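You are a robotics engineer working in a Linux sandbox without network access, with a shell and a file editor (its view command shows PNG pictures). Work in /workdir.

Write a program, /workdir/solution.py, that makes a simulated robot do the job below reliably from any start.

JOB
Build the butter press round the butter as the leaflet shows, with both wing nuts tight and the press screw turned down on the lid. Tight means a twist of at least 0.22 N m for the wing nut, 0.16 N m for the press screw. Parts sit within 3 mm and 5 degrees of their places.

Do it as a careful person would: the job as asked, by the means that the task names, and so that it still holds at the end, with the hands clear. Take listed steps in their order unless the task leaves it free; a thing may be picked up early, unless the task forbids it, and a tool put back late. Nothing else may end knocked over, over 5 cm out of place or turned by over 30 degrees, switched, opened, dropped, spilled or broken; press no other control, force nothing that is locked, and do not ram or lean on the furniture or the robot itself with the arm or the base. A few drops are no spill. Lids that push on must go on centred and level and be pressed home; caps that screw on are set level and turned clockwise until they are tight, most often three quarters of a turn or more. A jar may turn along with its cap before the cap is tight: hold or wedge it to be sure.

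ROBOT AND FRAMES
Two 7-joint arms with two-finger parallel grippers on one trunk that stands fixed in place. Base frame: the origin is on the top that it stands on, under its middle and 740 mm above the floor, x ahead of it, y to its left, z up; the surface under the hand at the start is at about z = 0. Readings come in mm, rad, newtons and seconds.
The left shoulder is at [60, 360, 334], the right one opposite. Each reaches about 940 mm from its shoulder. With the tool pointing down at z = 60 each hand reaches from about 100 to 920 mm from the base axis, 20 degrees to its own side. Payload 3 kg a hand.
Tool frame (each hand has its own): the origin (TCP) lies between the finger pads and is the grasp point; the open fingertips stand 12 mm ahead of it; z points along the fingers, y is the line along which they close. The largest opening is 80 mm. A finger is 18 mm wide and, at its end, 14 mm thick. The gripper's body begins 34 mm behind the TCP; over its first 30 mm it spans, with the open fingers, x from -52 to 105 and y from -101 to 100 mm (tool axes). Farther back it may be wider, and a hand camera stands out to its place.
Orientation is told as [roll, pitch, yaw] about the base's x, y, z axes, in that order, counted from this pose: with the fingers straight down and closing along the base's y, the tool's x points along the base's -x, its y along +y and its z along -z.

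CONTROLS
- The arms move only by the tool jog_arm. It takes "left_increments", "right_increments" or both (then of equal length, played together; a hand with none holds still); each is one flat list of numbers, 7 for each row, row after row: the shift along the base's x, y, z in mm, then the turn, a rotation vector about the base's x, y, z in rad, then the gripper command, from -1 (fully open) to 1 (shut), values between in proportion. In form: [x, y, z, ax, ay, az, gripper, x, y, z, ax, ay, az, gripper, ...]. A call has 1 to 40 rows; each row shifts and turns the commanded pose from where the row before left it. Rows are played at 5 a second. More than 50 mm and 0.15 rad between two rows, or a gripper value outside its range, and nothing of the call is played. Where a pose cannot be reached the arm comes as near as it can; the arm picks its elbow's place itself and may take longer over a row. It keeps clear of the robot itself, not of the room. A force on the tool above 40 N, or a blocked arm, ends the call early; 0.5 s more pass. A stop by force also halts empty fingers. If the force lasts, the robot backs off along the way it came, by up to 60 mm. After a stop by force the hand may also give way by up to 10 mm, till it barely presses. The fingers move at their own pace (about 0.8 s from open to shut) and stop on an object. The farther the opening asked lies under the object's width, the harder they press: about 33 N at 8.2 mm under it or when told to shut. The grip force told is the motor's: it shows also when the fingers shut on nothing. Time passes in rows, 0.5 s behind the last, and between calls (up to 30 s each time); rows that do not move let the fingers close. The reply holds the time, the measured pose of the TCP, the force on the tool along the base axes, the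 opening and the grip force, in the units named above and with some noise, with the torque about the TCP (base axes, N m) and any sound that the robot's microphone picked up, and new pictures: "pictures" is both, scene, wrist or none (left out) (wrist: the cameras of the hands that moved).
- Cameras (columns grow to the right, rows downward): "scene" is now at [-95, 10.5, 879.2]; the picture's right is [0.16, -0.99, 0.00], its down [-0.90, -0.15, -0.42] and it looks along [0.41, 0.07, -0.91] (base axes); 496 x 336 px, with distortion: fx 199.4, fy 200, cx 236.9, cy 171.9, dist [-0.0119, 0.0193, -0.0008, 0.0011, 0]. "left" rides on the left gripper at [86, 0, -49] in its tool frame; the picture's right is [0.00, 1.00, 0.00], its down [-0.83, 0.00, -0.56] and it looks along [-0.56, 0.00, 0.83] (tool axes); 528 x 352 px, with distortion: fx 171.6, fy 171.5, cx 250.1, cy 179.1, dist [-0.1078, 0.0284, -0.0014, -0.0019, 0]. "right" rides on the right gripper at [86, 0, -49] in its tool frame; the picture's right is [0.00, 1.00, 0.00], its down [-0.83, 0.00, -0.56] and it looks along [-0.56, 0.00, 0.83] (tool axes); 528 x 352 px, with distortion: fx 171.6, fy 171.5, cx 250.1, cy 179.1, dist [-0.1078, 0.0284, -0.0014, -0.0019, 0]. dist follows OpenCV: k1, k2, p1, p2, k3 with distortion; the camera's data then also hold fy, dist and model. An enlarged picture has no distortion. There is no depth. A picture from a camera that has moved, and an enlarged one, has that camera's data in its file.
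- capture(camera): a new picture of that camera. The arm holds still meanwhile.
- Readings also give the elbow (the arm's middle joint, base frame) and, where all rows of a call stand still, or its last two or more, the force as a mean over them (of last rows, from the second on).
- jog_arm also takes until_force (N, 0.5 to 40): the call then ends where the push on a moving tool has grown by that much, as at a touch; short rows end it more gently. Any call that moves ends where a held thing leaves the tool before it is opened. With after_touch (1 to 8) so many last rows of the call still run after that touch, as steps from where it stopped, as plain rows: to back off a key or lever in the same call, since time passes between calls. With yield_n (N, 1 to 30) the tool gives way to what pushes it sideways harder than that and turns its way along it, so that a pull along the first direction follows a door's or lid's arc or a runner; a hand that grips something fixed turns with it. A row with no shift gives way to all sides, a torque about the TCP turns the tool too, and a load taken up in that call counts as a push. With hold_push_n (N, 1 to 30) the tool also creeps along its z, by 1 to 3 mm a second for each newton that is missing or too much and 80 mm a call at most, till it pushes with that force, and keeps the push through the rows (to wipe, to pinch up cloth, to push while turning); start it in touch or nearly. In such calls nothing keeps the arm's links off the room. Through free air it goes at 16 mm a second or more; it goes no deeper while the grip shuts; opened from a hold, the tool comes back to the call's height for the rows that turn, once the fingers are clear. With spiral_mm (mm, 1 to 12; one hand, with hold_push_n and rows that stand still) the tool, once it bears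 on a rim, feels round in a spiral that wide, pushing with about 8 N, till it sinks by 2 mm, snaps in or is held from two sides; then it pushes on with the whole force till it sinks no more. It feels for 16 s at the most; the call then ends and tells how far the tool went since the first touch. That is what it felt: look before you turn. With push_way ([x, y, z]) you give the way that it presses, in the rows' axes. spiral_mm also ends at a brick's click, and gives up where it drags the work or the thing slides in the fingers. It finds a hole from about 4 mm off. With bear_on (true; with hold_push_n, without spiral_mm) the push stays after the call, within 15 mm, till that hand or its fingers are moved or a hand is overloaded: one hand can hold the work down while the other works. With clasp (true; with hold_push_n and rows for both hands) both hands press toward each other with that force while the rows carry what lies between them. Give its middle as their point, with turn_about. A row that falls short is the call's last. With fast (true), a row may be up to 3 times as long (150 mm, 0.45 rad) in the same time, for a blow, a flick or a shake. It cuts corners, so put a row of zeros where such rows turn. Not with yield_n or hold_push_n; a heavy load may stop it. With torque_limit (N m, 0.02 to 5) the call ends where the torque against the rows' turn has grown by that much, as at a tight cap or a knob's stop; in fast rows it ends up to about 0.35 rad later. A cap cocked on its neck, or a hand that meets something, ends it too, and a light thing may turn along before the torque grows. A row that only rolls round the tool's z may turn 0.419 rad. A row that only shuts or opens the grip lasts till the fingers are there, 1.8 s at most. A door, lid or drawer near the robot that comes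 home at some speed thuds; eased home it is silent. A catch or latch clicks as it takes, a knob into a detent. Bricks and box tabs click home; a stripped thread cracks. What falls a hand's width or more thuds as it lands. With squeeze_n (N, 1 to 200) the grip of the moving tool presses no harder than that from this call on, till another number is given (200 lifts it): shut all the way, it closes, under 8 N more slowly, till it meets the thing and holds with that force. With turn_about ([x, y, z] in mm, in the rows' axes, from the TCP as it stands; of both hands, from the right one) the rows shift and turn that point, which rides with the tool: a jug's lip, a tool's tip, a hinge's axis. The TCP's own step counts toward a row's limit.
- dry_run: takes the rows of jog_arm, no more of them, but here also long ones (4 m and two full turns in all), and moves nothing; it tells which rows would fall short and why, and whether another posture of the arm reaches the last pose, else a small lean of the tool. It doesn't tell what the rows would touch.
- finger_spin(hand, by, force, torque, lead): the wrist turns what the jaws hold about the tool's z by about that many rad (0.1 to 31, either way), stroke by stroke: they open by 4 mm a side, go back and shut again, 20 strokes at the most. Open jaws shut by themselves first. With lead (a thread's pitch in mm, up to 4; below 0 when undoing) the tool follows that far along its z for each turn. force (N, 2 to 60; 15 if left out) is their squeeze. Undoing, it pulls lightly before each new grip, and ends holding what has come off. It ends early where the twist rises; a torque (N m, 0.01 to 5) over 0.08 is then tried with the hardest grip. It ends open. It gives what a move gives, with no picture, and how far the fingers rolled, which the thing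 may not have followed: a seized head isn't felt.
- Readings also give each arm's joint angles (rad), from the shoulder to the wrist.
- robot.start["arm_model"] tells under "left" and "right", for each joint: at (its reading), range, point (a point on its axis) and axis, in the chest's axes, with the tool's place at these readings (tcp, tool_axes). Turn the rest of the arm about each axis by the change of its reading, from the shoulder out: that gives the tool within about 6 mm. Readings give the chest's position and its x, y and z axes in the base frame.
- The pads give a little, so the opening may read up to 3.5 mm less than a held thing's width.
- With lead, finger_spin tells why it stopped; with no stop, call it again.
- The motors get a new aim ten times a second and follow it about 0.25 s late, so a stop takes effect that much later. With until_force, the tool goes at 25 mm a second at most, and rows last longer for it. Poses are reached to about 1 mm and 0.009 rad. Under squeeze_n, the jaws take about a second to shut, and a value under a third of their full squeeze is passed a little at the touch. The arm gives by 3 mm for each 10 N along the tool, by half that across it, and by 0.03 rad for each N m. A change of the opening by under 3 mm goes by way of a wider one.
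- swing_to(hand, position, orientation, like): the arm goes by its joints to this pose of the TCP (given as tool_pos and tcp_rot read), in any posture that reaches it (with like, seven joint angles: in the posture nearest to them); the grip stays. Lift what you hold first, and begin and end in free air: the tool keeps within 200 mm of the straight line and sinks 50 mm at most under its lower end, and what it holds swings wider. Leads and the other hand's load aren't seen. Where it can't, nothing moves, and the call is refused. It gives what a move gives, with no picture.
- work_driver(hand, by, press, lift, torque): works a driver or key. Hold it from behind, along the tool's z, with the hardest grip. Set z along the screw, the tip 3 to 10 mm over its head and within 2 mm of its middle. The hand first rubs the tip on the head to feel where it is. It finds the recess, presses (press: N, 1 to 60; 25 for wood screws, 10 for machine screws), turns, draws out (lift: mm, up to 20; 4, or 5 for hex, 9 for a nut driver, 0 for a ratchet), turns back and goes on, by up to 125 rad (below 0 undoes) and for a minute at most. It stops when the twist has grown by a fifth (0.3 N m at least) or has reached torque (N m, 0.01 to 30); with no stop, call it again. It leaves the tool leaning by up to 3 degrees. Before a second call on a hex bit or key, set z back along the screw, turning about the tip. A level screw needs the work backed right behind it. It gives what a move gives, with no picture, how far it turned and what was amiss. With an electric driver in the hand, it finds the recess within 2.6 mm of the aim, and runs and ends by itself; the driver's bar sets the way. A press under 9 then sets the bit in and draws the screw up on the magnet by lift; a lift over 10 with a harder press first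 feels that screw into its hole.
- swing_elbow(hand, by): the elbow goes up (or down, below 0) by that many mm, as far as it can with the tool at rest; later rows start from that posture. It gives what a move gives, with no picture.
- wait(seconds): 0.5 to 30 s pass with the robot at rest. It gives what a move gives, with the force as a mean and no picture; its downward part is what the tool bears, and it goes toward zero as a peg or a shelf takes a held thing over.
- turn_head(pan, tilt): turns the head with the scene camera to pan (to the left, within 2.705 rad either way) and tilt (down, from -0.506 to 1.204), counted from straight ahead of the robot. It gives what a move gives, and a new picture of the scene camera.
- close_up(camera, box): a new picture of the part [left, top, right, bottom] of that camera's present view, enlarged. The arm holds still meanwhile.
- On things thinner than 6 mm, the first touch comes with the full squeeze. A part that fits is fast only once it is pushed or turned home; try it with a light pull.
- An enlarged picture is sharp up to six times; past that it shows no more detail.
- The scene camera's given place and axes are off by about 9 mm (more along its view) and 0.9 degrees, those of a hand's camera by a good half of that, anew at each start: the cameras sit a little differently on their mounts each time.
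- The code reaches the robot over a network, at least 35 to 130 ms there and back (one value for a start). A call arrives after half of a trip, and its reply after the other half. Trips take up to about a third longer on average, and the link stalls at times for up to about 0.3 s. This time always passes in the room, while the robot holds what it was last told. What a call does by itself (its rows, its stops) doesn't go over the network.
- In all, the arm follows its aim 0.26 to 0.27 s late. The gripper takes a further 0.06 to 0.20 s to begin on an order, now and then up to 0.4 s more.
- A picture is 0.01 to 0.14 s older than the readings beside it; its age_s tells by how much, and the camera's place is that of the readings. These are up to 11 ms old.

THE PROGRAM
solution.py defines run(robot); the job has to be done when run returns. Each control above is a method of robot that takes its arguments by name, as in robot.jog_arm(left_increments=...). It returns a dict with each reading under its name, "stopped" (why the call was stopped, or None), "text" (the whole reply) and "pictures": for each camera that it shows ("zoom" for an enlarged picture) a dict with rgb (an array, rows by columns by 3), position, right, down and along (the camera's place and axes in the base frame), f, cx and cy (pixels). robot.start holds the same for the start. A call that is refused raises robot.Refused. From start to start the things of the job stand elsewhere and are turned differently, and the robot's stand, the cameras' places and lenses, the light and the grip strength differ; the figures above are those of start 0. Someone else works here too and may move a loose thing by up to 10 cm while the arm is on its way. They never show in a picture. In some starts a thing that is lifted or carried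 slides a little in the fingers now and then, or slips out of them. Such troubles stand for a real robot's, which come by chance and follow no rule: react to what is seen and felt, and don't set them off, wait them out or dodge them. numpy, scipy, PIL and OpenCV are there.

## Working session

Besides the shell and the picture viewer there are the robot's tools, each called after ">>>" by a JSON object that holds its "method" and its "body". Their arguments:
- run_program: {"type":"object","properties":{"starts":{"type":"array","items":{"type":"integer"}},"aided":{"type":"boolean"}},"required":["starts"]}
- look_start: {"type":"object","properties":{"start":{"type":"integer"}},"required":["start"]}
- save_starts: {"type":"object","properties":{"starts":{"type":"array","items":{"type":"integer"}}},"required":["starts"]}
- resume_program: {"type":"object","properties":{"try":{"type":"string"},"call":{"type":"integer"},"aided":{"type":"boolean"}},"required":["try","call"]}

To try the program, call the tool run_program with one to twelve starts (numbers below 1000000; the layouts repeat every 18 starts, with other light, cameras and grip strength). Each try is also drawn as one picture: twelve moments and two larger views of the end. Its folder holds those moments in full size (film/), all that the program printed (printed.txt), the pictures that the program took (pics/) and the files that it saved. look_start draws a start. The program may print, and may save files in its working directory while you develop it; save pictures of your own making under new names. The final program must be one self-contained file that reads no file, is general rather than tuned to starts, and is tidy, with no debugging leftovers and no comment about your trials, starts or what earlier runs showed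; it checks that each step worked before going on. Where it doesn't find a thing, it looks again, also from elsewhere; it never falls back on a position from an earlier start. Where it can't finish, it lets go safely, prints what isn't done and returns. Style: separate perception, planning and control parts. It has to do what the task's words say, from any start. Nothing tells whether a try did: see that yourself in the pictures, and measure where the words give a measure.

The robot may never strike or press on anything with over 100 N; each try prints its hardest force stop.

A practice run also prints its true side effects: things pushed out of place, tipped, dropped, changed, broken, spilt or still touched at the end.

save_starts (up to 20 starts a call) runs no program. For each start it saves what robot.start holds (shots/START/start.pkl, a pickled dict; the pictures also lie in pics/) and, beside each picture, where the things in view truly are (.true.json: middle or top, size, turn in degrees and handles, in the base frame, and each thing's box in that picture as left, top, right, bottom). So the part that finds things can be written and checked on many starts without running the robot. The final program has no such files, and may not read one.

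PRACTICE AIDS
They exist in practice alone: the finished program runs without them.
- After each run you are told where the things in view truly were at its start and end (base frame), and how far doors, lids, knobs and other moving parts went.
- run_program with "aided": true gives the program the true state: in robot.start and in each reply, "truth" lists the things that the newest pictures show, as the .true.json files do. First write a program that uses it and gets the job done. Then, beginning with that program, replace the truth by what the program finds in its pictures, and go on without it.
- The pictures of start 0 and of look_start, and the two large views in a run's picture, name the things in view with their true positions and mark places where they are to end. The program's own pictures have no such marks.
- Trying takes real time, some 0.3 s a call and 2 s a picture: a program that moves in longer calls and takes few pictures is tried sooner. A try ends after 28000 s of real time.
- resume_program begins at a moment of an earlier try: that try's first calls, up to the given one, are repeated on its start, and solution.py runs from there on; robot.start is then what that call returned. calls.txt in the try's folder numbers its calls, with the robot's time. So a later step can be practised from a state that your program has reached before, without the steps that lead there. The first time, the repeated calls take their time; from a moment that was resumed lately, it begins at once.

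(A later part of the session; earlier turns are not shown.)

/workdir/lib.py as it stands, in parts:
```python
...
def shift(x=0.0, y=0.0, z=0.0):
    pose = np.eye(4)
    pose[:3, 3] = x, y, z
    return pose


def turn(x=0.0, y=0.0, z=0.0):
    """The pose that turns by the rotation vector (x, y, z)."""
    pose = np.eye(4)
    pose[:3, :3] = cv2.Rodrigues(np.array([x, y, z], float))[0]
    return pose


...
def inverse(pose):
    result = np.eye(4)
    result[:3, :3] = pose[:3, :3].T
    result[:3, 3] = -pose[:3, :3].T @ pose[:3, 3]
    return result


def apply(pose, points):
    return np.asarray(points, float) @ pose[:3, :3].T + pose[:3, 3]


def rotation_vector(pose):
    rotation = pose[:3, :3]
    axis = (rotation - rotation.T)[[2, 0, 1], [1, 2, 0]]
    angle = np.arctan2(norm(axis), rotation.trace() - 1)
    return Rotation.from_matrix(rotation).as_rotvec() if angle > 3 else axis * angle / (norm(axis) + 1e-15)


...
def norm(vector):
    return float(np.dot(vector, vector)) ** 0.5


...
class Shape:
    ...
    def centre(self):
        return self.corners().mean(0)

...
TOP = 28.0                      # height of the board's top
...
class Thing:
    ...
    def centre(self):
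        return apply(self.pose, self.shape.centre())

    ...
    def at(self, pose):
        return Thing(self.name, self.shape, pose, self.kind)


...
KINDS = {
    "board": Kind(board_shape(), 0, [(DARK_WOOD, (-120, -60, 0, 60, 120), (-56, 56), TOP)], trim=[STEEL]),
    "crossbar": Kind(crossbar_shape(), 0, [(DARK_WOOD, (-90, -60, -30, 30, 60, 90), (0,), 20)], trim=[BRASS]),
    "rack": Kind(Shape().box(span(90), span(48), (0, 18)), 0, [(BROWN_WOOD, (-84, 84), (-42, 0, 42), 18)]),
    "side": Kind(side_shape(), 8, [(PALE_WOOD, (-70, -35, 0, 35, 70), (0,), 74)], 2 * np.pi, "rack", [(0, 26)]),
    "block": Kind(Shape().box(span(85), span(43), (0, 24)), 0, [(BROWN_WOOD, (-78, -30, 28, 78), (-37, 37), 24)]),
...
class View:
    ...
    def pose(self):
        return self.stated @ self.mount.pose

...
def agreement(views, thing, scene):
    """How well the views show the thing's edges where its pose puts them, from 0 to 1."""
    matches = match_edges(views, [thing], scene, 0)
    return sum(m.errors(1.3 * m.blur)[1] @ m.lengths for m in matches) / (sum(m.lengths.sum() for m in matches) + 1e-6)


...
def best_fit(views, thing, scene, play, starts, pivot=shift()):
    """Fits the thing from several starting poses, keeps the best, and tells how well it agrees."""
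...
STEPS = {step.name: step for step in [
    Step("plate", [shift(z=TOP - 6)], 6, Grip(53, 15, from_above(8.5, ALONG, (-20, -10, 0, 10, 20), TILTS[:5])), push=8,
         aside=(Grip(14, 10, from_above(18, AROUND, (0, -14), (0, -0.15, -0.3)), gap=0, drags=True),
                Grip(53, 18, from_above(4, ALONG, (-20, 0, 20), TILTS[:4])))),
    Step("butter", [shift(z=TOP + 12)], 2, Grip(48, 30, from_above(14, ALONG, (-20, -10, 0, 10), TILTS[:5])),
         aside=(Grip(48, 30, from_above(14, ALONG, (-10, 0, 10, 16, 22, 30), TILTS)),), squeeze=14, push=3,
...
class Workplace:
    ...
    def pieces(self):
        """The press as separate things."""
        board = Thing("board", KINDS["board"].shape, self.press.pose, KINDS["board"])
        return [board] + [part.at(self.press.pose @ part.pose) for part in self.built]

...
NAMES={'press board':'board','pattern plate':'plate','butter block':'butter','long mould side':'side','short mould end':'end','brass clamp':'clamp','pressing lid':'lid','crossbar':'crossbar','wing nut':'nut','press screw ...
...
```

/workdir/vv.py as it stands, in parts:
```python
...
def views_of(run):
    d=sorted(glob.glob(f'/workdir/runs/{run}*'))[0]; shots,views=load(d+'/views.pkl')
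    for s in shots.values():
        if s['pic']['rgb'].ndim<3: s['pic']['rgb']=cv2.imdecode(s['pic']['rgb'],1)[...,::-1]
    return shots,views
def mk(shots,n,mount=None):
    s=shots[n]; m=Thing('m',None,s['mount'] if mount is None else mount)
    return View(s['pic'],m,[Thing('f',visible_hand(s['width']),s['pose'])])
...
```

```bash
cd /workdir && sed -n 420,700p src/d_planning.py; cat x11.py; cat dev.py
```

```text
    """The whole way of a plan from the ready pose to the part's goal, or None."""
    arm, grip, pick, place = plan.hand.arm, plan.grip, plan.pick, plan.goal @ plan.grasp
    route = arm.descent(pick, grip.backed(pick))
    if route.room < 0 or not is_clear(route.poses[::-2], [(hand_shape(grip.opening), shift())], obstacles, gap=-0.5):
        return None
    if grip.drags:
        gap = min(obstacles.clearance(plan.part.shape, plan.part.pose), 2) - 0.1
        whole = is_clear(plan.pull()[::-2], plan.loads, obstacles, gap) and arm.follow(route, plan.pull())
    else:
        arrival = arm.descent(place, raised(place, plan.hover))
        if arrival.room >= 0 and grip.slants:
            arrival = arm.through(arrival, [grip.backed(place)])
        elif arrival.room >= 0 and plan.step and plan.step.thread:
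            arrival = arm.follow(arrival, stroke(place, plan.goal[:3, 3], -np.pi - 0.3, row=0.4))
        if arrival.room < 0 or not is_clear([grip.backed(place)], plan.loads[:1], obstacles, gap=2):
            return None
        lifted = arm.through(route, [raised(pick, grip.depth)])
        across = arm.transit(lifted, raised(place, plan.hover), plan.loads, obstacles)
        plan.crossing = across and across.poses[len(lifted.poses) - 1:]
        whole = across and arm.through(across, [place])
    if not whole or whole.room < 0:
        return None
    forearms = [arm.forearm(route.joints), arm.forearm(whole.joints)]
    return whole if is_clear(forearms, [(FOREARM, shift())], Obstacles(obstacles.kit), gap=4) else None


def pinching_grips(part):
    """Grips on a part that lies anyhow, from above and aslant; those near its middle cost least."""
    itself = Obstacles([part])
    for *extent, axes in HOLDS[part.name]:
        for axis in map("xyz".index, axes):
            width, closing, grasps = np.ptp(extent[axis]), part.pose[:3, axis], []
            steps = [np.linspace(low + 6, high - 6, int((high - low) / 22) + 2) if k != axis and high - low > 20
                     else [(low + high) / 2] for k, (low, high) in enumerate(extent)]
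            if abs(closing[2]) > 0.8:
                continue
            for y, spot in itertools.product((closing, -closing), apply(part.pose, list(itertools.product(*steps)))):
                plumb, z = shift(*spot), unit(y[2] * y - UP)
                plumb[:3, :3] = np.transpose([np.cross(y, z), y, z])
                for tilt, back in itertools.product((-0.8, -0.4, 0, 0.4, 0.8), (0, 5, 9)):
                    tool = shift(*-back * z) @ plumb @ turn(y=tilt)
                    if itself.clearance(hand_shape(width + 8), tool) > 3.5:
                        cost = norm(spot - part.centre()) / 30 + back / 6 + abs(tilt)
                        grasps.append((cost, inverse(part.pose) @ tool))
            yield Grip(width, 35, grasps, gap=14, slants=True)


def turns_needed(name, up):
    """How often a part must be taken and turned, if this direction of it points up, before it stands."""
    across = any(abs(up["xy".index(axis)]) < 0.3 for *_, axes in HOLDS[name] for axis in axes if axis != "z")
    return 0 if up[2] > 0.99 else 1 if up[2] > -0.5 and across else 2


class Planner:
    """Finds ways to get on with one step of the leaflet; the best come first."""

    TESTS = 250     # a search gives up after so many routes that did not work

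    def __init__(self, step, seats, hands, scene):
        self.step, self.hands, self.scene, press = step, hands, scene, scene[0]
        period = np.pi / 4 if step.thread else KINDS[step.name].period
        self.seats = [(0, press.pose @ seat @ turn(z=yaw)) for seat in seats for yaw in np.arange(0, 6.2, period)]
        self.rests = [(cost, press.pose @ rest) for cost, rest in step.rests]

    def within(self, scene):
        planner = copy.copy(self)
        planner.scene = scene
        return planner

    def others(self, part):
        return [thing for thing in self.scene if thing is not part]

    def seat_of(self, part):
        """The seat that the part fills, or None. A threaded part need only be set on its thread."""
        for _, seat in self.seats:
            gaps = apply(part.pose, part.shape.corners()) - apply(seat, part.shape.corners())
            if self.step.thread and part.pose[2, 2] > 0.98 and norm((part.pose - seat)[:2, 3]) < 2.5:
                if (part.pose - seat)[2, 3] < self.step.thread + 3:
                    return shift(*seat[:3, 3]) @ turn(z=heading(part.pose))
            elif np.linalg.norm(gaps, axis=1).max() < 2.2:
                return seat
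        return None

    def moves(self, grip, part, goals, dearest, step=None):
        """Ways to bring a part to one of the goals, which come with costs.

        The costly tests are put off till a plan is the cheapest one left.
        """
        def rate_goal(plan):
            return crowding(plan.goal @ plan.grasp, grip.width + RELEASE_GAP, obstacles)

        def rate_route(plan):
            plan.route = plan_route(plan, obstacles)
            failures.append(not plan.route)
            if not plan.route:
                return np.inf
            return 4 * max(1 - plan.route.room / Arm.ROOM, 0) + max(len(plan.route.poses) - 70, 0) / 40

        queue, failures, obstacles = [], [], Obstacles(self.others(part) + [TABLE] * grip.slants)
        itself = Obstacles([part])
        for hand, (cost, grasp) in itertools.product(self.hands, grip.grasps):
            pick = part.pose @ grasp
            if hand.arm.leeway(pick, grip.backed(pick)) > 0 and itself.clearance(HAND_BODY, pick) > 4.5:
                cost += hand.arm.reluctance(pick) + crowding(pick, grip.opening, obstacles)
                for extra, goal in goals if cost < dearest else []:
                    total = cost + extra + abs(wrap(hand_heading(goal @ grasp) - hand_heading(pick))) / 6
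                    plan = Plan(total, hand, part, grip, grasp, goal, step)
                    queue.append((total, len(queue), plan, [rate_route, rate_goal]))
        heapq.heapify(queue)
        while queue and queue[0][0] < dearest and sum(failures) < self.TESTS:
            _, number, plan, tests = heapq.heappop(queue)
            if tests:
                plan.cost += tests.pop()(plan)
                heapq.heappush(queue, (plan.cost, number, plan, tests))
            else:
                yield plan

    def fittings(self, parts, dearest):
        """Ways to bring one of the standing parts to a seat."""
        seated = [(part, self.seat_of(part)) for part in parts if is_upright(part.pose)]
        return cheapest_first(self.moves(self.step.grip, part, self.seats if seat is None else [(0, seat)], dearest, self.step)
                              for part, seat in seated)

    def awkwardness(self, pose, obstacles):
        """A quick estimate of what it costs to take a part that stands in this pose with an upright hand."""
        grip, costs = self.step.grip, []
        for grasp in grip.best_grasps:
            tool = pose @ grasp
            cost = min(hand.arm.reluctance(tool) + (max(70 - hand.arm.leeway(tool, grip.backed(tool)), 0) / 20) ** 2
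                       for hand in self.hands)
            costs.append(cost + crowding(tool, grip.opening + 2, obstacles) if cost < FAIR else np.inf)
        return min(costs)

    def handy_spots(self, part, dragged=False, dearest=FAIR):
        """Poses on the table, each with a cost, where a part stands free and is easy to take."""
        obstacles, spots = Obstacles(self.others(part)), []
        if dragged:
            yaws = (0, -0.15, 0.15) + (-0.4, 0.4) * (part.name == "plate")      # a long bar hardly turns along
            grid = itertools.product(*(np.arange(-99, 100, 9) + at for at in part.pose[:2, 3]), yaws)
        else:
            grid = itertools.product(*(np.arange(*ends, 24) for ends in WORK_AREA), (0, -0.2, 0.2, -0.8, 0.8, -1.6, 1.6))
        for x, y, yaw in grid:
            pose = shift(x, y) @ turn(z=heading(part.pose) + yaw)
            distance = norm((pose - part.pose)[:2, 3])
            if distance < 420 and in_work_area(part.at(pose)):
                gap = obstacles.clearance(part.shape, pose)
                if gap > 3:
                    spots.append((self.awkwardness(pose, obstacles) + max(20 - gap, 0) / 8 + distance / 80, pose))
        return thinned([spot for spot in spots if spot[0] < dearest], 25, 60)

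    def leading_on(self, plans, later=()):
        """Those of the plans after which the part can be taken on toward its seat, also with the later things about."""
        served = {}
        for plan in plans:
            if id(plan.goal) not in served:
                moved = plan.part.at(plan.goal)
                future = self.within(self.others(plan.part) + [moved, *later])
                onward = [future.turnings(moved, turns) for turns in range(turns_needed(moved.name, moved.pose[2, :3]))]
                served[id(plan.goal)] = next(itertools.chain(*onward or [future.fittings([moved], FAIR)]), None)
            if served[id(plan.goal)]:
                yield plan
            elif plan.grip.slants and list(served.values()).count(None) > 12:
                return

    def detours(self, part, later=()):
        """Ways to move a standing part aside, to where it is easier to take."""
        if not is_upright(part.pose):
            return
        future, plans = self.within(self.scene + list(later)), []
        dearest = min(self.awkwardness(part.pose, Obstacles(future.others(part))) + 2, FAIR)
        for dragged, grips in itertools.groupby(self.step.aside, key=lambda grip: grip.drags):
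            if not dragged or part.pose[2, 3] < 1:
                spots = self.rests or future.handy_spots(part, dragged, dearest)
                plans += [self.moves(grip, part, spots, DESPERATE) for grip in grips]
        yield from self.leading_on(cheapest_first(plans), later)

    def parkings(self, plan):
        """Ways to set a held part down on the table, where it can be taken anew."""
        part = plan.part.at(plan.hand.aim @ inverse(plan.grasp))
        planner = self.within(self.others(plan.part) + [part])
        planner.hands = [plan.hand]
        spots = planner.handy_spots(part) if self.step.aside and not self.rests else []
        return planner.moves(replace(plan.grip, grasps=[(0, plan.grasp)], depth=1), part, spots, DESPERATE)

    def open_spots(self, part):
        """Points of the table, each with a cost, that are easy to reach and have much room round them."""
        obstacles, pole, spots = Obstacles(self.others(part)), Shape().solid(span(1), span(1), (0, 100)), []
        for x, y in itertools.product(*(np.arange(*ends, 20) for ends in WORK_AREA)):
            room = obstacles.clearance(pole, shift(x, y), 90)
            cost = (90 - room) / 20 + norm(part.centre()[:2] - [x, y]) / 200 + remoteness([x, y])
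            spots += [(cost + EASY * bool(self.rests), shift(x, y))] * (room > 20)
        return thinned(spots, 70, 8)

    def stances(self, part, turns):
        """The ways to rest a part so that it needs so many more turns: what of it points up, goals, and the step if any."""
        if turns == 0 and part.name == "screw":
            yield UP, self.seats, self.step
            return
        obstacles, spots, slope = Obstacles(self.others(part)), self.open_spots(part), 0.31 * (part.name == "screw")
        for up in [UP, -UP] + [unit(np.array([x, y, slope])) for x, y in ((1, 0), (-1, 0), (0, 1), (0, -1))]:
            if turns_needed(part.name, up) == turns:
                pose = righting(up) @ shift(*-part.shape.centre())
                pose = raised(pose, -part.at(pose).bottom())
                goals = [(cost, spot @ turn(z=yaw) @ pose) for cost, spot in spots for yaw in AROUND]
                yield up, [goal for goal in goals if obstacles.clearance(part.shape, goal[1]) > 8], None
        if turns == 0:
            yield UP, self.rests, None

    def turnings(self, part, turns):
        """Ways to pinch a part however it lies, and to set it down so that it needs so many more turns."""
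        plans, grips, table = [], list(pinching_grips(part)), Obstacles([TABLE])
        for (up, goals, step), grip in itertools.product(self.stances(part, turns), grips):
            grasps = [(cost, grasp) for cost, grasp in grip.grasps if goals and abs(up @ grasp[:3, 1]) < 0.1
                      and up @ grasp[:3, 2] < 0.3 and crowding(goals[0][1] @ grasp, grip.opening, table) < FAIR]
            plans.append(self.moves(replace(grip, grasps=grasps), part, goals, DESPERATE, step))
        yield from cheapest_first(plans)

    def rescues(self, part):
        """Ways to get on with a part that has fallen over, or that stands where its usual grips fail."""
        for turns in range(3):
            yield from self.leading_on(self.turnings(part, turns))

    def tugs(self, part):
        """Ways to set the fingertips on a part that no grip can take, and to drag it toward the open."""
        itself, obstacles, grasps, goals = Obstacles([part]), Obstacles(self.others(part)), [], []
        points, normals = part.shape.skin(200)
        tops = apply(part.pose, points[normals @ part.pose[2, :3] > 0.7])[:20]
        for top, (cost, tool) in itertools.product(tops, from_above(0, AROUND[::2], (0,), (0, -0.25, 0.3, 0.6))):
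            tools = (shift(*top) @ raised(tool, height) for height in range(0, 10, 2))
            clear = (tool for tool in tools if itself.clearance(hand_shape(0), tool) > -1)
            grasps += [(cost + norm((top - part.centre())[:2]) / 20, inverse(part.pose) @ tool)
                       for tool in itertools.islice(clear, 1)]
        for way, length in itertools.product(np.arange(16) * np.pi / 8, (35, 60, 90)):
            goal = shift(length * np.cos(way), length * np.sin(way)) @ part.pose
            room = obstacles.clearance(part.shape, goal, 50)
            goals += [((50 - room) / 8 + remoteness(part.at(goal).centre()) + length / 90, goal)] * (room > 3)
        yield from self.moves(Grip(0, 12, grasps, gap=0, drags=True), part, goals, 2 * DESPERATE)

    def searches(self, parts, patient):
        """The searches for the next move in the order of their merit; a stray part is dealt with first."""
        parts = [part for part in parts if is_stray(part)] or parts
        yield self.fittings(parts, FAIR)
        yield from (self.detours(part) for part in parts if patient)
        yield self.fittings(parts, DESPERATE)
        yield from map(self.rescues, parts)
        yield from map(self.tugs, parts)


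def cheapest_first(searches):
    return heapq.merge(*searches, key=lambda plan: plan.cost)


def is_stray(part):
    """Whether a part has fallen over, or stands on something other than the table or its holder."""
    return not is_upright(part.pose) or float(part.pose[2, 3]) > part.kind.foot + 2


def remoteness(point):
    """What it costs that a point is far from where the hands work best."""
    return (norm([point[0] - 340, point[1] / 3]) / 120) ** 2


def in_work_area(thing):
    corners, (low, high) = apply(thing.pose, thing.shape.corners())[:, :2], np.array(WORK_AREA).T
    return (corners > low).all() and (corners < high).all()


def thinned(spots, apart, count):
    """The cheapest of some poses with costs, leaving out those that are much like a cheaper one."""
    chosen = []
    for cost, pose in sorted(spots, key=lambda pair: pair[0]):
        if len(chosen) < count and all(norm((pose - other) @ [40, 0, 0, 1]) > apart for _, other in chosen):
            chosen.append((cost, pose))
    return chosen

def _dump_mould(self, tag, hand):
    view = hand.look(self.press.surroundings(0))
    B = [t for t in _state['truth'] if NAMES.get(t['name']) == 'board']
    rows = []
    for t in _state['truth']:
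        p = apply(inverse(self.press.pose), t['centre'])
        if NAMES.get(t['name']) in ('side', 'end', 'clamp') and norm(p[:2]) < 100:
            rows.append(f"{NAMES[t['name']][0]}({p[0]:.0f} {p[1]:.1f} {p[2]:.0f} t{t['tilt']})")
    note('MOULD', tag, agreement([view], self.press, self.scene), ' '.join(sorted(rows)), view, self.press)
def _pat(self, hand, place):
    hand.set_opening(0)
    hand.go(raised(place, 17))
    hand.touch(raised(place, 3), 8, row=2)
    note('pat', difference(place, hand.pose), hand.force)
    hand.ease(raised(place, 25)); hand.set_opening(25); hand.go(raised(place, 62))
def _work(self):
    rng = np.random.default_rng()
    self.persist(self.calibrate); self.survey()
    for name in ['plate', 'side', 'side', 'end']: self.persist(self.fit_part, STEPS[name])
    step = STEPS['end']
    plan = self.get_ready(self.planner(step).searches(self.parts(step), False))
    hand, seat = plan.hand, inverse(self.press.pose) @ plan.goal
    self.take(plan); self.carry(plan); self.sight(plan, seat, plan.held, 0.11)
    first = True
    for deg in (4, -4, 7, -7, 10):
        home = self.press.pose @ seat @ shift(z=32) @ turn(x=np.radians(deg)) @ shift(z=-32) @ inverse(plan.held)
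        home = raised(home, 32 * abs(np.radians(deg)) * .5)
        hand.go(raised(home, plan.hover + 5))
        ok = self.push_home(step, hand, home)
        note('TILTED', deg, ok)
        self.release(plan)
        if first: self.book(plan.part, seat); first = False
        place = self.press.pose @ seat @ plan.grasp
        hand.go(raised(place, 62))
        _dump_mould(self, 'after', hand)
        _pat(self, hand, place)
        _dump_mould(self, 'patted', hand)
        if deg == 10: break
        hand.set_opening(29); hand.go(raised(place, 22)); hand.touch(place, 5); hand.set_opening(0)
        plan.held = inverse(plan.grasp); note('width', hand.width)
        hand.ease(raised(place, plan.hover))
    self.plan = None
    step = STEPS['clamp']
    for _ in range(3):
        plan = self.get_ready(self.planner(step).searches(self.parts(step), False))
        if plan.step: break
        self.move_aside(plan)
    hand, seat = plan.hand, inverse(self.press.pose) @ plan.goal
    self.take(plan); self.carry(plan); self.sight(plan, seat, plan.held, 0.11)
    for off in (2, -3, 4, -5):
        home = self.press.pose @ shift(0, off) @ seat @ inverse(plan.held)
        hand.go(raised(home, plan.hover))
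        ok = self.push_home(step, hand, home)
        note('OFFSET', off, ok)
        hand.ease(raised(home, plan.hover))
        _dump_mould(self, 'clamp', hand)
        try: self.sight(plan, seat, plan.held, 0.04)
        except Trouble as e: note('TROUBLE', str(e))
Job.work = _work


import pickle, time, traceback, os, copy
RESUME = None
_log, _views, _state = [], [], dict(calls=0, clock=0, truth=None, job=None)
NAMES={'press board':'board','pattern plate':'plate','butter block':'butter','long mould side':'side','short mould end':'end','brass clamp':'clamp','pressing lid':'lid','crossbar':'crossbar','wing nut':'nut','press screw':'screw','grooved block':'rack','holding block':'block','butter dish':'dish'}
def _fmt(a):
    if isinstance(a, Thing):
        s = f"<{a.name} {_fmt(a.pose[:3,3])} {np.degrees(heading(a.pose)):.1f}"
        c = [t for t in _state['truth'] or [] if NAMES.get(t['name']) == a.name]
        if c:
            t = min(c, key=lambda t: norm(np.array(t['centre']) - a.centre()))
            s += f" err {_fmt(a.centre() - t['centre'])} {(np.degrees(heading(a.pose)) - t['yaw'] + 90) % 180 - 90:.1f} t{t['tilt']}"
        return s + ">"
    if isinstance(a, View): return f"v{a.number}"
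    if isinstance(a, np.ndarray) and a.shape == (6,): return _fmt(a[:3]) + '(' + ' '.join('%.0f' % (1000 * v) for v in a[3:]) + ')'
    if isinstance(a, (list, tuple, np.ndarray)): return '[' + ' '.join(_fmt(v) for v in a) + ']'
    if isinstance(a, (float, np.floating)): return ('%.2f' if abs(a) < 3 else '%.1f') % a
    return str(a)
def note(*a):
    if a[0] in ('refine',): return
    _out.write(f"{_state['calls']:4d} {_state['clock']:6.1f} " + ' '.join(_fmt(x) for x in a) + '\n'); _out.flush()
    for v in a:
        if isinstance(v, View) and _state['job'] and _state['job'].press:
            _views.append((a[0], v.number, [copy.copy(t) for t in _state['job'].scene], [copy.copy(t) for t in a if isinstance(t, Thing)], v.mount.pose.copy()))
_shots = {}
_look = Hand.look
def _logged_look(self, points):
    v = _look(self, points); v.number = _state['calls']
    _shots[v.number] = dict(pic=_state['pic'], hand=self.side, pose=self.pose, width=self.width, mount=self.mount.pose, truth=_state['truth'])
    return v
Hand.look = _logged_look
class Proxy:
    def __init__(s, robot): s._r, s.start, s.Refused = robot, robot.start, robot.Refused
    def __getattr__(s, name):
        if name.startswith('_'): raise AttributeError(name)
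        def call(**k):
            _state['calls'] += 1
            r = getattr(s._r, name)(**k)
            _state['clock'] = r.get('clock', _state['clock'])
            for line in r.get('text', '').splitlines():
                if any(w in line.lower() for w in ('sound', 'heard', 'thud', 'click', 'crack', 'slid', 'gave way')): note('TEXT', name, line[:250])
            if r.get('pictures'):
                _state['pic'] = list(r['pictures'].values())[0]
                if r.get('truth'): _state['truth'] = r['truth']
            return r
        return call
def checkpoint(job):
    robots = [h.robot for h in job.hands]
    for h in job.hands: h.robot = None; h.arm.descents = {}; h.reply = None
    _dump((job, _state['calls']), f"state{_state['calls']}.pkl")
    for h, r in zip(job.hands, robots): h.robot = r
    note('CHECKPOINT')
_CLASSES = {c.__name__: c for c in (Job, Hand, Arm, Thing, Shape, Kind, Route, Plan, Grip, Step)}
class _P(pickle.Pickler):
    def persistent_id(s, o): return o.__name__ if isinstance(o, type) and _CLASSES.get(o.__name__) is o else None
    def reducer_override(s, o):
        if _CLASSES.get(type(o).__name__) is type(o): return object.__new__, (type(o),), o.__dict__
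        return NotImplemented
class _U(pickle.Unpickler):
    def persistent_load(s, n): return _CLASSES[n]
def _dump(o, f):
    with open(f, 'wb') as h: _P(h).dump(o)
def load(f):
    with open(f, 'rb') as h: return _U(h).load()
def run(robot):
    global _out
    _out = open('log.txt', 'w'); robot = Proxy(robot); t0 = time.time()
    if RESUME:
        job, _state['calls'] = load(RESUME)
        for h in job.hands: h.robot = robot
        for n, seats in job.open_seats.items(): seats[:] = [min(STEPS[n].seats, key=lambda x: norm((x - o)[:3, 3])) for o in seats]
        for t in job.things:
            if t.kind: t.kind = KINDS[t.name]; t.shape = t.kind.shape
    else: job = Job(robot)
    _state['job'] = job
    try: job.work()
    except Exception as e:
        note('FAILED', traceback.format_exc()); print('FAILED', repr(e))
    job.leave()
    note('END', time.time() - t0, time.process_time())
    for s in _shots.values(): s['pic'] = dict(s['pic'], rgb=cv2.imencode('.jpg', s['pic']['rgb'][..., ::-1], [1, 96, cv2.IMWRITE_JPEG_SAMPLING_FACTOR, cv2.IMWRITE_JPEG_SAMPLING_FACTOR_444])[1])
    _dump((_shots, _views), 'views.pkl')
```

```bash
cd /workdir && cat vv.py t22.py lg ed.py build.py; grep -h "MOULD" runs/035_start1/log.txt | cut -c1-170 | head -20
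```

```text
from dv import *
import sys,glob
def views_of(run):
    d=sorted(glob.glob(f'/workdir/runs/{run}*'))[0]; shots,views=load(d+'/views.pkl')
    for s in shots.values():
        if s['pic']['rgb'].ndim<3: s['pic']['rgb']=cv2.imdecode(s['pic']['rgb'],1)[...,::-1]
    return shots,views
def mk(shots,n,mount=None):
    s=shots[n]; m=Thing('m',None,s['mount'] if mount is None else mount)
    return View(s['pic'],m,[Thing('f',visible_hand(s['width']),s['pose'])])
if __name__=='__main__':
    shots,views=views_of(sys.argv[1]); ims=[]
    for a in sys.argv[2:]:
        n=int(a.rstrip('r')); rec=[v for v in views if v[1]==n]
        v=mk(shots,n,rec[-1][4] if rec else None)
        if a.endswith('r') or not rec: ims.append(cv2.resize(np.ascontiguousarray(((shots[n]['pic']['rgb'][...,::-1]/255.)**.7*255).astype(np.uint8)),None,fx=1.5,fy=1.5,interpolation=cv2.INTER_CUBIC)); continue
        scene=rec[-1][2]; th=[t for t in scene if any(np.allclose(t.pose,x.pose) for x in rec[-1][3])]
        v.image=(v.image/255)**.7*255
        ims.append(draw(v,th,scene,1.5))
    mont(ims,'tmp/a.png',2 if len(ims)>1 else 1)
from vv import *
shots,views=views_of(sys.argv[1]); ims=[]
for a in sys.argv[2:]:
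    n=int(a); rec=[v for v in views if v[1]==n]; v=mk(shots,n,rec[0][4]); scene=rec[0][2]
    v.image=(v.image/255)**.7*255
    ims.append(draw(v,[scene[0]],scene,1.5))
mont(ims,'tmp/a.png',2)
#!/bin/bash
# lg RUN [from-call] [to-call] [width] [extra exclusions]
d=$(ls -d /workdir/runs/$1 /workdir/runs/$1* 2>/dev/null | head -1)
grep -v -E ' (detect|found|suspect|still|off|creep) |refound screw|dry ok|^  File|^    +[~^a-z]|CHECKPOINT|Traceback' $d/log.txt | grep -v -E "${5:-NOTHINGHERE}" | awk -v a=${2:-0} -v b=${3:-99999} '($1+0>=a && $1+0<=b) || (/^[A-Za-z<]/ && b>9000)' | sed 's/\.00\b//g; s/-0\b /0 /g' | cut -c1-${4:-200}
def _f(f): return f if '/' in f else '/workdir/src/'+f+('' if f.endswith('.py') else '.py')
def sub(f,a,b):
    f=_f(f); s=open(f).read(); assert s.count(a)==1,(f,a[:60],s.count(a)); open(f,'w').write(s.replace(a,b))
def between(f,a,b,new):
    f=_f(f); s=open(f).read(); assert s.count(a)==1,(f,a[:60],s.count(a)); i=s.index(a); j=len(s) if b is None else s.index(b,i+1)
    open(f,'w').write(s[:i]+new+s[j:])
import glob,sys,re
def text(files): return ''.join(open(f).read() for f in files)
src=text(sorted(glob.glob('/workdir/src/[a-y]_*.py')))
dev=open('/workdir/dev.py').read()
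open('/workdir/lib.py','w').write(src+dev+'\ndef note(*a): pass\n')
if len(sys.argv)>1:
    if sys.argv[1]=='final': out=''.join(l for l in src.splitlines(True) if not l.rstrip().endswith('# DEBUG'))
    else:
        out=src+dev
        if len(sys.argv)>2 and sys.argv[2]!='-': out=out.replace('RESUME = None','RESUME = %r'%('/workdir/runs/'+sys.argv[2]))
        out+=text(sys.argv[3:])
    open('/workdir/solution.py','w').write(out)
 161  293.7 MOULD after 0.74 e(-58 0.1 60 t0) e(56 1.8 60 t0) s(-1 -33.4 55 t0) s(-1 35.3 55 t0) v161 <board [292.8 46.0 0.00] 98.3 err [0.79 0.03 -0.00] 0.3 t0>
 168  301.6 MOULD patted 0.76 e(-58 0.1 60 t0) e(56 1.8 60 t0) s(-1 35.3 55 t0) s(0 -33.6 55 t0) v168 <board [292.8 46.0 0.00] 98.3 err [0.79 0.03 -0.00] 0.3 t0>
 182  325.1 MOULD after 0.76 e(-56 1.0 60 t0) e(56 0.8 60 t0) s(0 -33.6 55 t0) s(0 35.2 55 t0) v182 <board [292.8 46.0 0.00] 98.3 err [0.79 0.03 -0.00] 0.3 t0>
 189  333.6 MOULD patted 0.78 e(-56 1.0 60 t0) e(56 0.8 60 t0) s(0 -33.6 55 t0) s(0 35.2 55 t0) v189 <board [292.8 46.0 0.00] 98.3 err [0.79 0.03 -0.00] 0.3 t0>
 205  356.8 MOULD after 0.53 e(-57 -0.0 61 t0) e(56 0.8 95 t45) s(-0 39.3 55 t8) s(0 -38.7 55 t9) v205 <board [292.8 46.0 0.00] 98.3 err [0.79 0.03 -0.00] 0.3 t0>
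 213  365.5 MOULD patted 0.29 e(-53 4.5 62 t1) e(59 20.6 65 t7) s(-1 50.4 56 t9) s(6 -28.4 55 t8) v213 <board [292.8 46.0 0.00] 98.3 err [10.8 -1.97 -0.00] -4.7 t0>
 228  390.2 MOULD after 0.28 e(-55 4.8 61 t0) e(58 20.7 65 t8) s(-1 49.4 55 t8) s(5 -28.2 55 t8) v228 <board [292.8 46.0 0.00] 98.3 err [10.8 -0.97 -0.00] -4.7 t0>
 235  397.8 MOULD patted 0.28 e(-55 4.8 61 t0) e(58 20.7 65 t8) s(-1 49.4 55 t8) s(5 -28.2 55 t9) v235 <board [292.8 46.0 0.00] 98.3 err [10.8 -0.97 -0.00] -4.7 t0>
 251  423.1 MOULD after 0.30 e(-55 4.8 61 t0) e(57 20.8 65 t9) s(-2 49.6 55 t9) s(5 -28.2 55 t8) v251 <board [292.8 46.0 0.00] 98.3 err [10.8 -0.97 -0.00] -4.7 t0>
 259  432.1 MOULD patted 0.30 e(-55 4.8 61 t0) e(57 20.8 65 t8) s(-2 49.6 55 t8) s(5 -28.2 55 t8) v259 <board [292.8 46.0 0.00] 98.3 err [10.8 -0.97 -0.00] -4.7 t0>
 275  454.4 MOULD clamp 0.36 c(-70 2.0 120 t1) e(-57 3.1 61 t0) e(54 18.5 65 t8) s(-4 47.6 55 t8) s(2 -30.3 55 t8) v275 <board [290.4 48.3 0.00] 98.7 err [8.4 1.26 -0.00]
 282  462.0 MOULD clamp 0.40 c(-71 -3.0 120 t2) e(-57 2.9 61 t0) e(55 17.3 65 t8) s(-4 47.0 55 t8) s(2 -30.9 55 t8) v282 <board [289.8 48.1 0.00] 99.1 err [7.8 1.11 -0.00
 288  467.4 MOULD clamp 0.40 c(-72 3.9 119 t1) e(-57 2.4 61 t0) e(55 16.3 65 t8) s(-3 46.3 55 t8) s(2 -31.7 55 t8) v288 <board [289.1 47.9 0.00] 99.3 err [7.1 0.89 0.00] 
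 296  475.9 MOULD clamp 0.42 c(-70 -3.7 120 t1) e(-57 2.2 61 t0) e(55 15.7 66 t7) s(-3 44.7 55 t8) s(2 -32.0 55 t8) v296 <board [288.7 47.9 0.00] 99.5 err [6.7 0.91 -0.00
```

```bash
cd /workdir && cat src/a_geometry.py | sed -n 1,110p
```

```text
"""Builds the butter press round the butter, step by step as its leaflet shows.

Lengths are in mm, angles in rad, and poses are 4 x 4 matrices in the base frame.
The file has five parts: geometry, the kit, perception, planning and control,
and at the end the job itself.
"""
import contextlib
import copy
import functools
import heapq
import itertools
from dataclasses import dataclass, field, replace

import cv2
import numpy as np
from scipy.spatial.distance import cdist
from scipy.spatial.transform import Rotation
from scipy.stats import qmc

# ======================================================================================
# Geometry
# ======================================================================================

UP = np.array([0.0, 0.0, 1.0])


def shift(x=0.0, y=0.0, z=0.0):
    pose = np.eye(4)
    pose[:3, 3] = x, y, z
    return pose


def turn(x=0.0, y=0.0, z=0.0):
    """The pose that turns by the rotation vector (x, y, z)."""
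    pose = np.eye(4)
    pose[:3, :3] = cv2.Rodrigues(np.array([x, y, z], float))[0]
    return pose


def turn_about(point, angle):
    """The pose that turns about an upright axis through a point."""
    return shift(*point) @ turn(z=angle) @ shift(*-point)


def righting(direction):
    """The smallest turn that makes a direction point up."""
    return turn(*Rotation.align_vectors([UP], [direction])[0].as_rotvec())


def inverse(pose):
    result = np.eye(4)
    result[:3, :3] = pose[:3, :3].T
    result[:3, 3] = -pose[:3, :3].T @ pose[:3, 3]
    return result


def apply(pose, points):
    return np.asarray(points, float) @ pose[:3, :3].T + pose[:3, 3]


def rotation_vector(pose):
    rotation = pose[:3, :3]
    axis = (rotation - rotation.T)[[2, 0, 1], [1, 2, 0]]
    angle = np.arctan2(norm(axis), rotation.trace() - 1)
    return Rotation.from_matrix(rotation).as_rotvec() if angle > 3 else axis * angle / (norm(axis) + 1e-15)


def difference(start, end):
    """Shift and rotation vector, in base axes, that lead from one pose to another."""
    return np.r_[end[:3, 3] - start[:3, 3], rotation_vector(end[:3, :3] @ start[:3, :3].T)]


def advance(pose, step):
    """The opposite of difference."""
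    result = turn(*step[3:]) @ pose
    result[:3, 3] = pose[:3, 3] + step[:3]
    return result


def heading(pose):
    return float(np.arctan2(pose[1, 0], pose[0, 0]))


def wrap(angle):
    return (angle + np.pi) % (2 * np.pi) - np.pi


def unit(vectors):
    return vectors / (np.linalg.norm(vectors, axis=-1, keepdims=True) + 1e-12)


def cross(first, second):
    return first[..., [1, 2, 0]] * second[..., [2, 0, 1]] - first[..., [2, 0, 1]] * second[..., [1, 2, 0]]


def norm(vector):
    return float(np.dot(vector, vector)) ** 0.5


def lean(pose):
    """How far a pose's z is from upright."""
    return float(np.arccos(min(abs(pose[2, 2]), 1)))


def is_upright(pose):
    return bool(pose[2, 2] > 0.999)


def levelled(pose, height):
    return shift(*pose[:2, 3], height) @ turn(z=heading(pose))
```

```bash
cd /workdir && python build.py && cat > t23.py <<'EOF'
from vv import *
import time
ROLL=np.array([1,1,0,0.1,0,0])
def roll_of(view, side, scene):
    trial=side.at(side.pose)
    others=[t for t in scene if t is not side]
    up=best_fit([view],trial,others,np.array([1,1,0,0.005,0,0]),[side.pose],shift(z=5))
    t2=side.at(side.pose)
    le=best_fit([view],t2,others,np.array([1,1,0,0.03,0,0]),[side.pose@shift(z=5)@turn(x=r)@shift(z=-5) for r in (0.08,0.14,-0.14)],shift(z=5))
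    return up,le,rotation_vector(inverse(side.pose)@t2.pose)[0]
for run in sys.argv[1:]:
    shots,views=views_of(run); seen=set()
    for tag,n,scene,things,mount in views:
        if n in seen or tag not in('MOULD','sight','verify'): continue
        seen.add(n); tr=shots[n]['truth']; press=scene[0]
        loc=[(NAMES.get(t['name']),apply(inverse(press.pose),t['centre']),t) for t in tr]
        S=[(p,t) for nm,p,t in loc if nm=='side' and norm(p[:2])<70 and p[2]<60]
        C=[p for nm,p,t in loc if nm=='clamp' and norm(p[:2])<90 and p[2]<90]
        if len(S)<2 or C: continue
        v=mk(shots,n,mount)
        k=KINDS['side']; pieces=[Thing('board',KINDS['board'].shape,press.pose,KINDS['board'])]+[Thing('side',k.shape,press.pose@s,k) for s in STEPS['side'].seats]
        for nm,p,t in loc:
            if nm=='end' and norm(p[:2])<70 and p[2]<64: pieces.append(Thing('end',KINDS['end'].shape,press.pose@shift(np.sign(p[0])*56.5,0,TOP),KINDS['end']))
            if nm=='butter' and norm(p[:2])<20: pieces.append(Thing('butter',KINDS['butter'].shape,press.pose@STEPS['butter'].seats[0],KINDS['butter']))
        out=[]
        for side in pieces[1:3]:
            p,t=min(S,key=lambda pt:norm(np.array(pt[1]['centre'])-side.centre()))
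            up,le,r=roll_of(v,side,pieces+scene[1:])
            out.append(f"t{t['tilt']} up{up:.2f} le{le:.2f} r{np.degrees(r):+.0f}")
        print(run[-7:],n,tag[:3],'%.2f'%agreement([v],press,scene),' | '.join(out))
EOF
./py t23.py 035_start1 035_start19 035_start9 033_start119 033_start110 2>&1 | cut -c1-110 | awk 'NR%1==0' | head -90
```

```text
_start1 120 ver 0.76 t0 up0.93 le0.30 r+4 | t0 up0.80 le0.42 r+8
_start1 134 sig 0.85 t0 up0.89 le0.87 r+0 | t0 up0.96 le0.97 r+0
_start1 141 ver 0.83 t0 up0.86 le0.42 r-7 | t0 up0.89 le0.90 r+1
_start1 152 sig 0.79 t0 up0.87 le0.32 r-10 | t0 up0.94 le0.95 r+1
_start1 161 MOU 0.74 t0 up0.87 le0.43 r-9 | t0 up0.95 le0.95 r+1
_start1 168 MOU 0.76 t0 up0.88 le0.34 r-8 | t0 up0.93 le0.94 r+1
_start1 182 MOU 0.76 t0 up0.89 le0.41 r-9 | t0 up0.93 le0.94 r+1
_start1 189 MOU 0.78 t0 up0.88 le0.41 r-9 | t0 up0.92 le0.93 r+1
_start1 205 MOU 0.53 t9 up0.35 le0.73 r+8 | t8 up0.38 le0.77 r+9
_start1 213 MOU 0.29 t8 up0.26 le0.28 r+3 | t9 up0.25 le0.35 r-8
_start1 228 MOU 0.28 t8 up0.31 le0.28 r+3 | t8 up0.24 le0.38 r-8
_start1 235 MOU 0.28 t9 up0.26 le0.26 r+4 | t8 up0.27 le0.34 r-8
_start1 251 MOU 0.30 t8 up0.30 le0.27 r+3 | t9 up0.27 le0.35 r-8
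_start1 259 MOU 0.30 t8 up0.29 le0.26 r-9 | t8 up0.28 le0.35 r-8
_start1 270 sig 0.39 t8 up0.27 le0.28 r+2 | t8 up0.24 le0.22 r+5
_start1 275 MOU 0.36 t8 up0.36 le0.36 r-9 | t8 up0.33 le0.24 r+7
_start1 276 sig 0.39 t8 up0.31 le0.34 r-8 | t8 up0.33 le0.24 r+4
_start1 282 MOU 0.39 t8 up0.37 le0.36 r-8 | t8 up0.22 le0.24 r+4
_start1 283 sig 0.41 t8 up0.34 le0.38 r-9 | t8 up0.20 le0.22 r+4
_start1 288 MOU 0.40 t8 up0.33 le0.41 r-8 | t8 up0.32 le0.26 r+5
_start1 289 sig 0.39 t8 up0.32 le0.41 r-8 | t8 up0.32 le0.22 r+4
_start1 296 MOU 0.42 t8 up0.31 le0.44 r-9 | t8 up0.22 le0.22 r-7
_start1 297 sig 0.44 t8 up0.29 le0.39 r-8 | t8 up0.22 le0.25 r-7
start19 100 ver 0.74 t0 up0.93 le0.55 r+11 | t0 up0.78 le0.78 r+0
start19 114 sig 0.85 t0 up0.88 le0.50 r+2 | t0 up0.94 le0.94 r+1
start19 121 ver 0.81 t0 up0.88 le0.35 r-8 | t0 up0.88 le0.88 r+1
start19 132 sig 0.79 t0 up0.84 le0.25 r+4 | t0 up0.93 le0.93 r+1
start19 142 MOU 0.52 t8 up0.29 le0.63 r+8 | t6 up0.38 le0.82 r+6
start19 149 MOU 0.55 t9 up0.36 le0.82 r+9 | t8 up0.37 le0.87 r+8
start19 163 MOU 0.60 t8 up0.42 le0.87 r+8 | t8 up0.42 le0.87 r+8
start19 170 MOU 0.67 t0 up0.85 le0.33 r-8 | t7 up0.39 le0.92 r+7
start19 185 MOU 0.50 t8 up0.23 le0.65 r+8 | t8 up0.32 le0.79 r+8
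start19 192 MOU 0.25 t8 up0.23 le0.26 r+3 | t10 up0.24 le0.31 r-8
start19 207 MOU 0.25 t9 up0.24 le0.21 r+4 | t10 up0.24 le0.35 r-8
start19 214 MOU 0.26 t9 up0.20 le0.22 r+4 | t10 up0.25 le0.35 r-8
start19 230 MOU 0.26 t9 up0.22 le0.22 r+4 | t9 up0.25 le0.33 r-7
start19 237 MOU 0.25 t9 up0.22 le0.24 r+4 | t9 up0.26 le0.33 r-8
_start9 100 ver 0.74 t0 up0.85 le0.38 r+8 | t0 up0.87 le0.90 r+1
_start9 111 sig 0.80 t0 up0.87 le0.90 r+2 | t0 up0.85 le0.53 r+2
_start9 118 ver 0.75 t0 up0.79 le0.84 r+2 | t0 up0.80 le0.81 r+1
_start9 129 sig 0.71 t0 up0.90 le0.91 r+1 | t0 up0.85 le0.84 r+1
_start9 139 MOU 0.44 t2 up0.58 le0.63 r+2 | t7 up0.27 le0.64 r+7
_start9 147 MOU 0.25 t10 up0.19 le0.33 r+6 | t8 up0.22 le0.24 r+4
_start9 163 MOU 0.26 t10 up0.21 le0.30 r+6 | t9 up0.20 le0.33 r-9
Traceback (most recent call last):
  File "/workdir/t23.py", line 12, in <module>
    shots,views=views_of(run); seen=set()
                ~~~~~~~~^^^^^
  File "/workdir/vv.py", line 4, in views_of
    d=sorted(glob.glob(f'/workdir/runs/{run}*'))[0]; shots,views=load(d+'/views.pkl')
                                                                 ~~~~^^^^^^^^^^^^^^^^
  File "/workdir/lib.py", line 2403, in load
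    with open(f, 'rb') as h: return _U(h).load()
         ~~~~^^^^^^^^^
FileNotFoundError: [Errno 2] No such file or directory: '/workdir/runs/033_start119/views.pkl'
```

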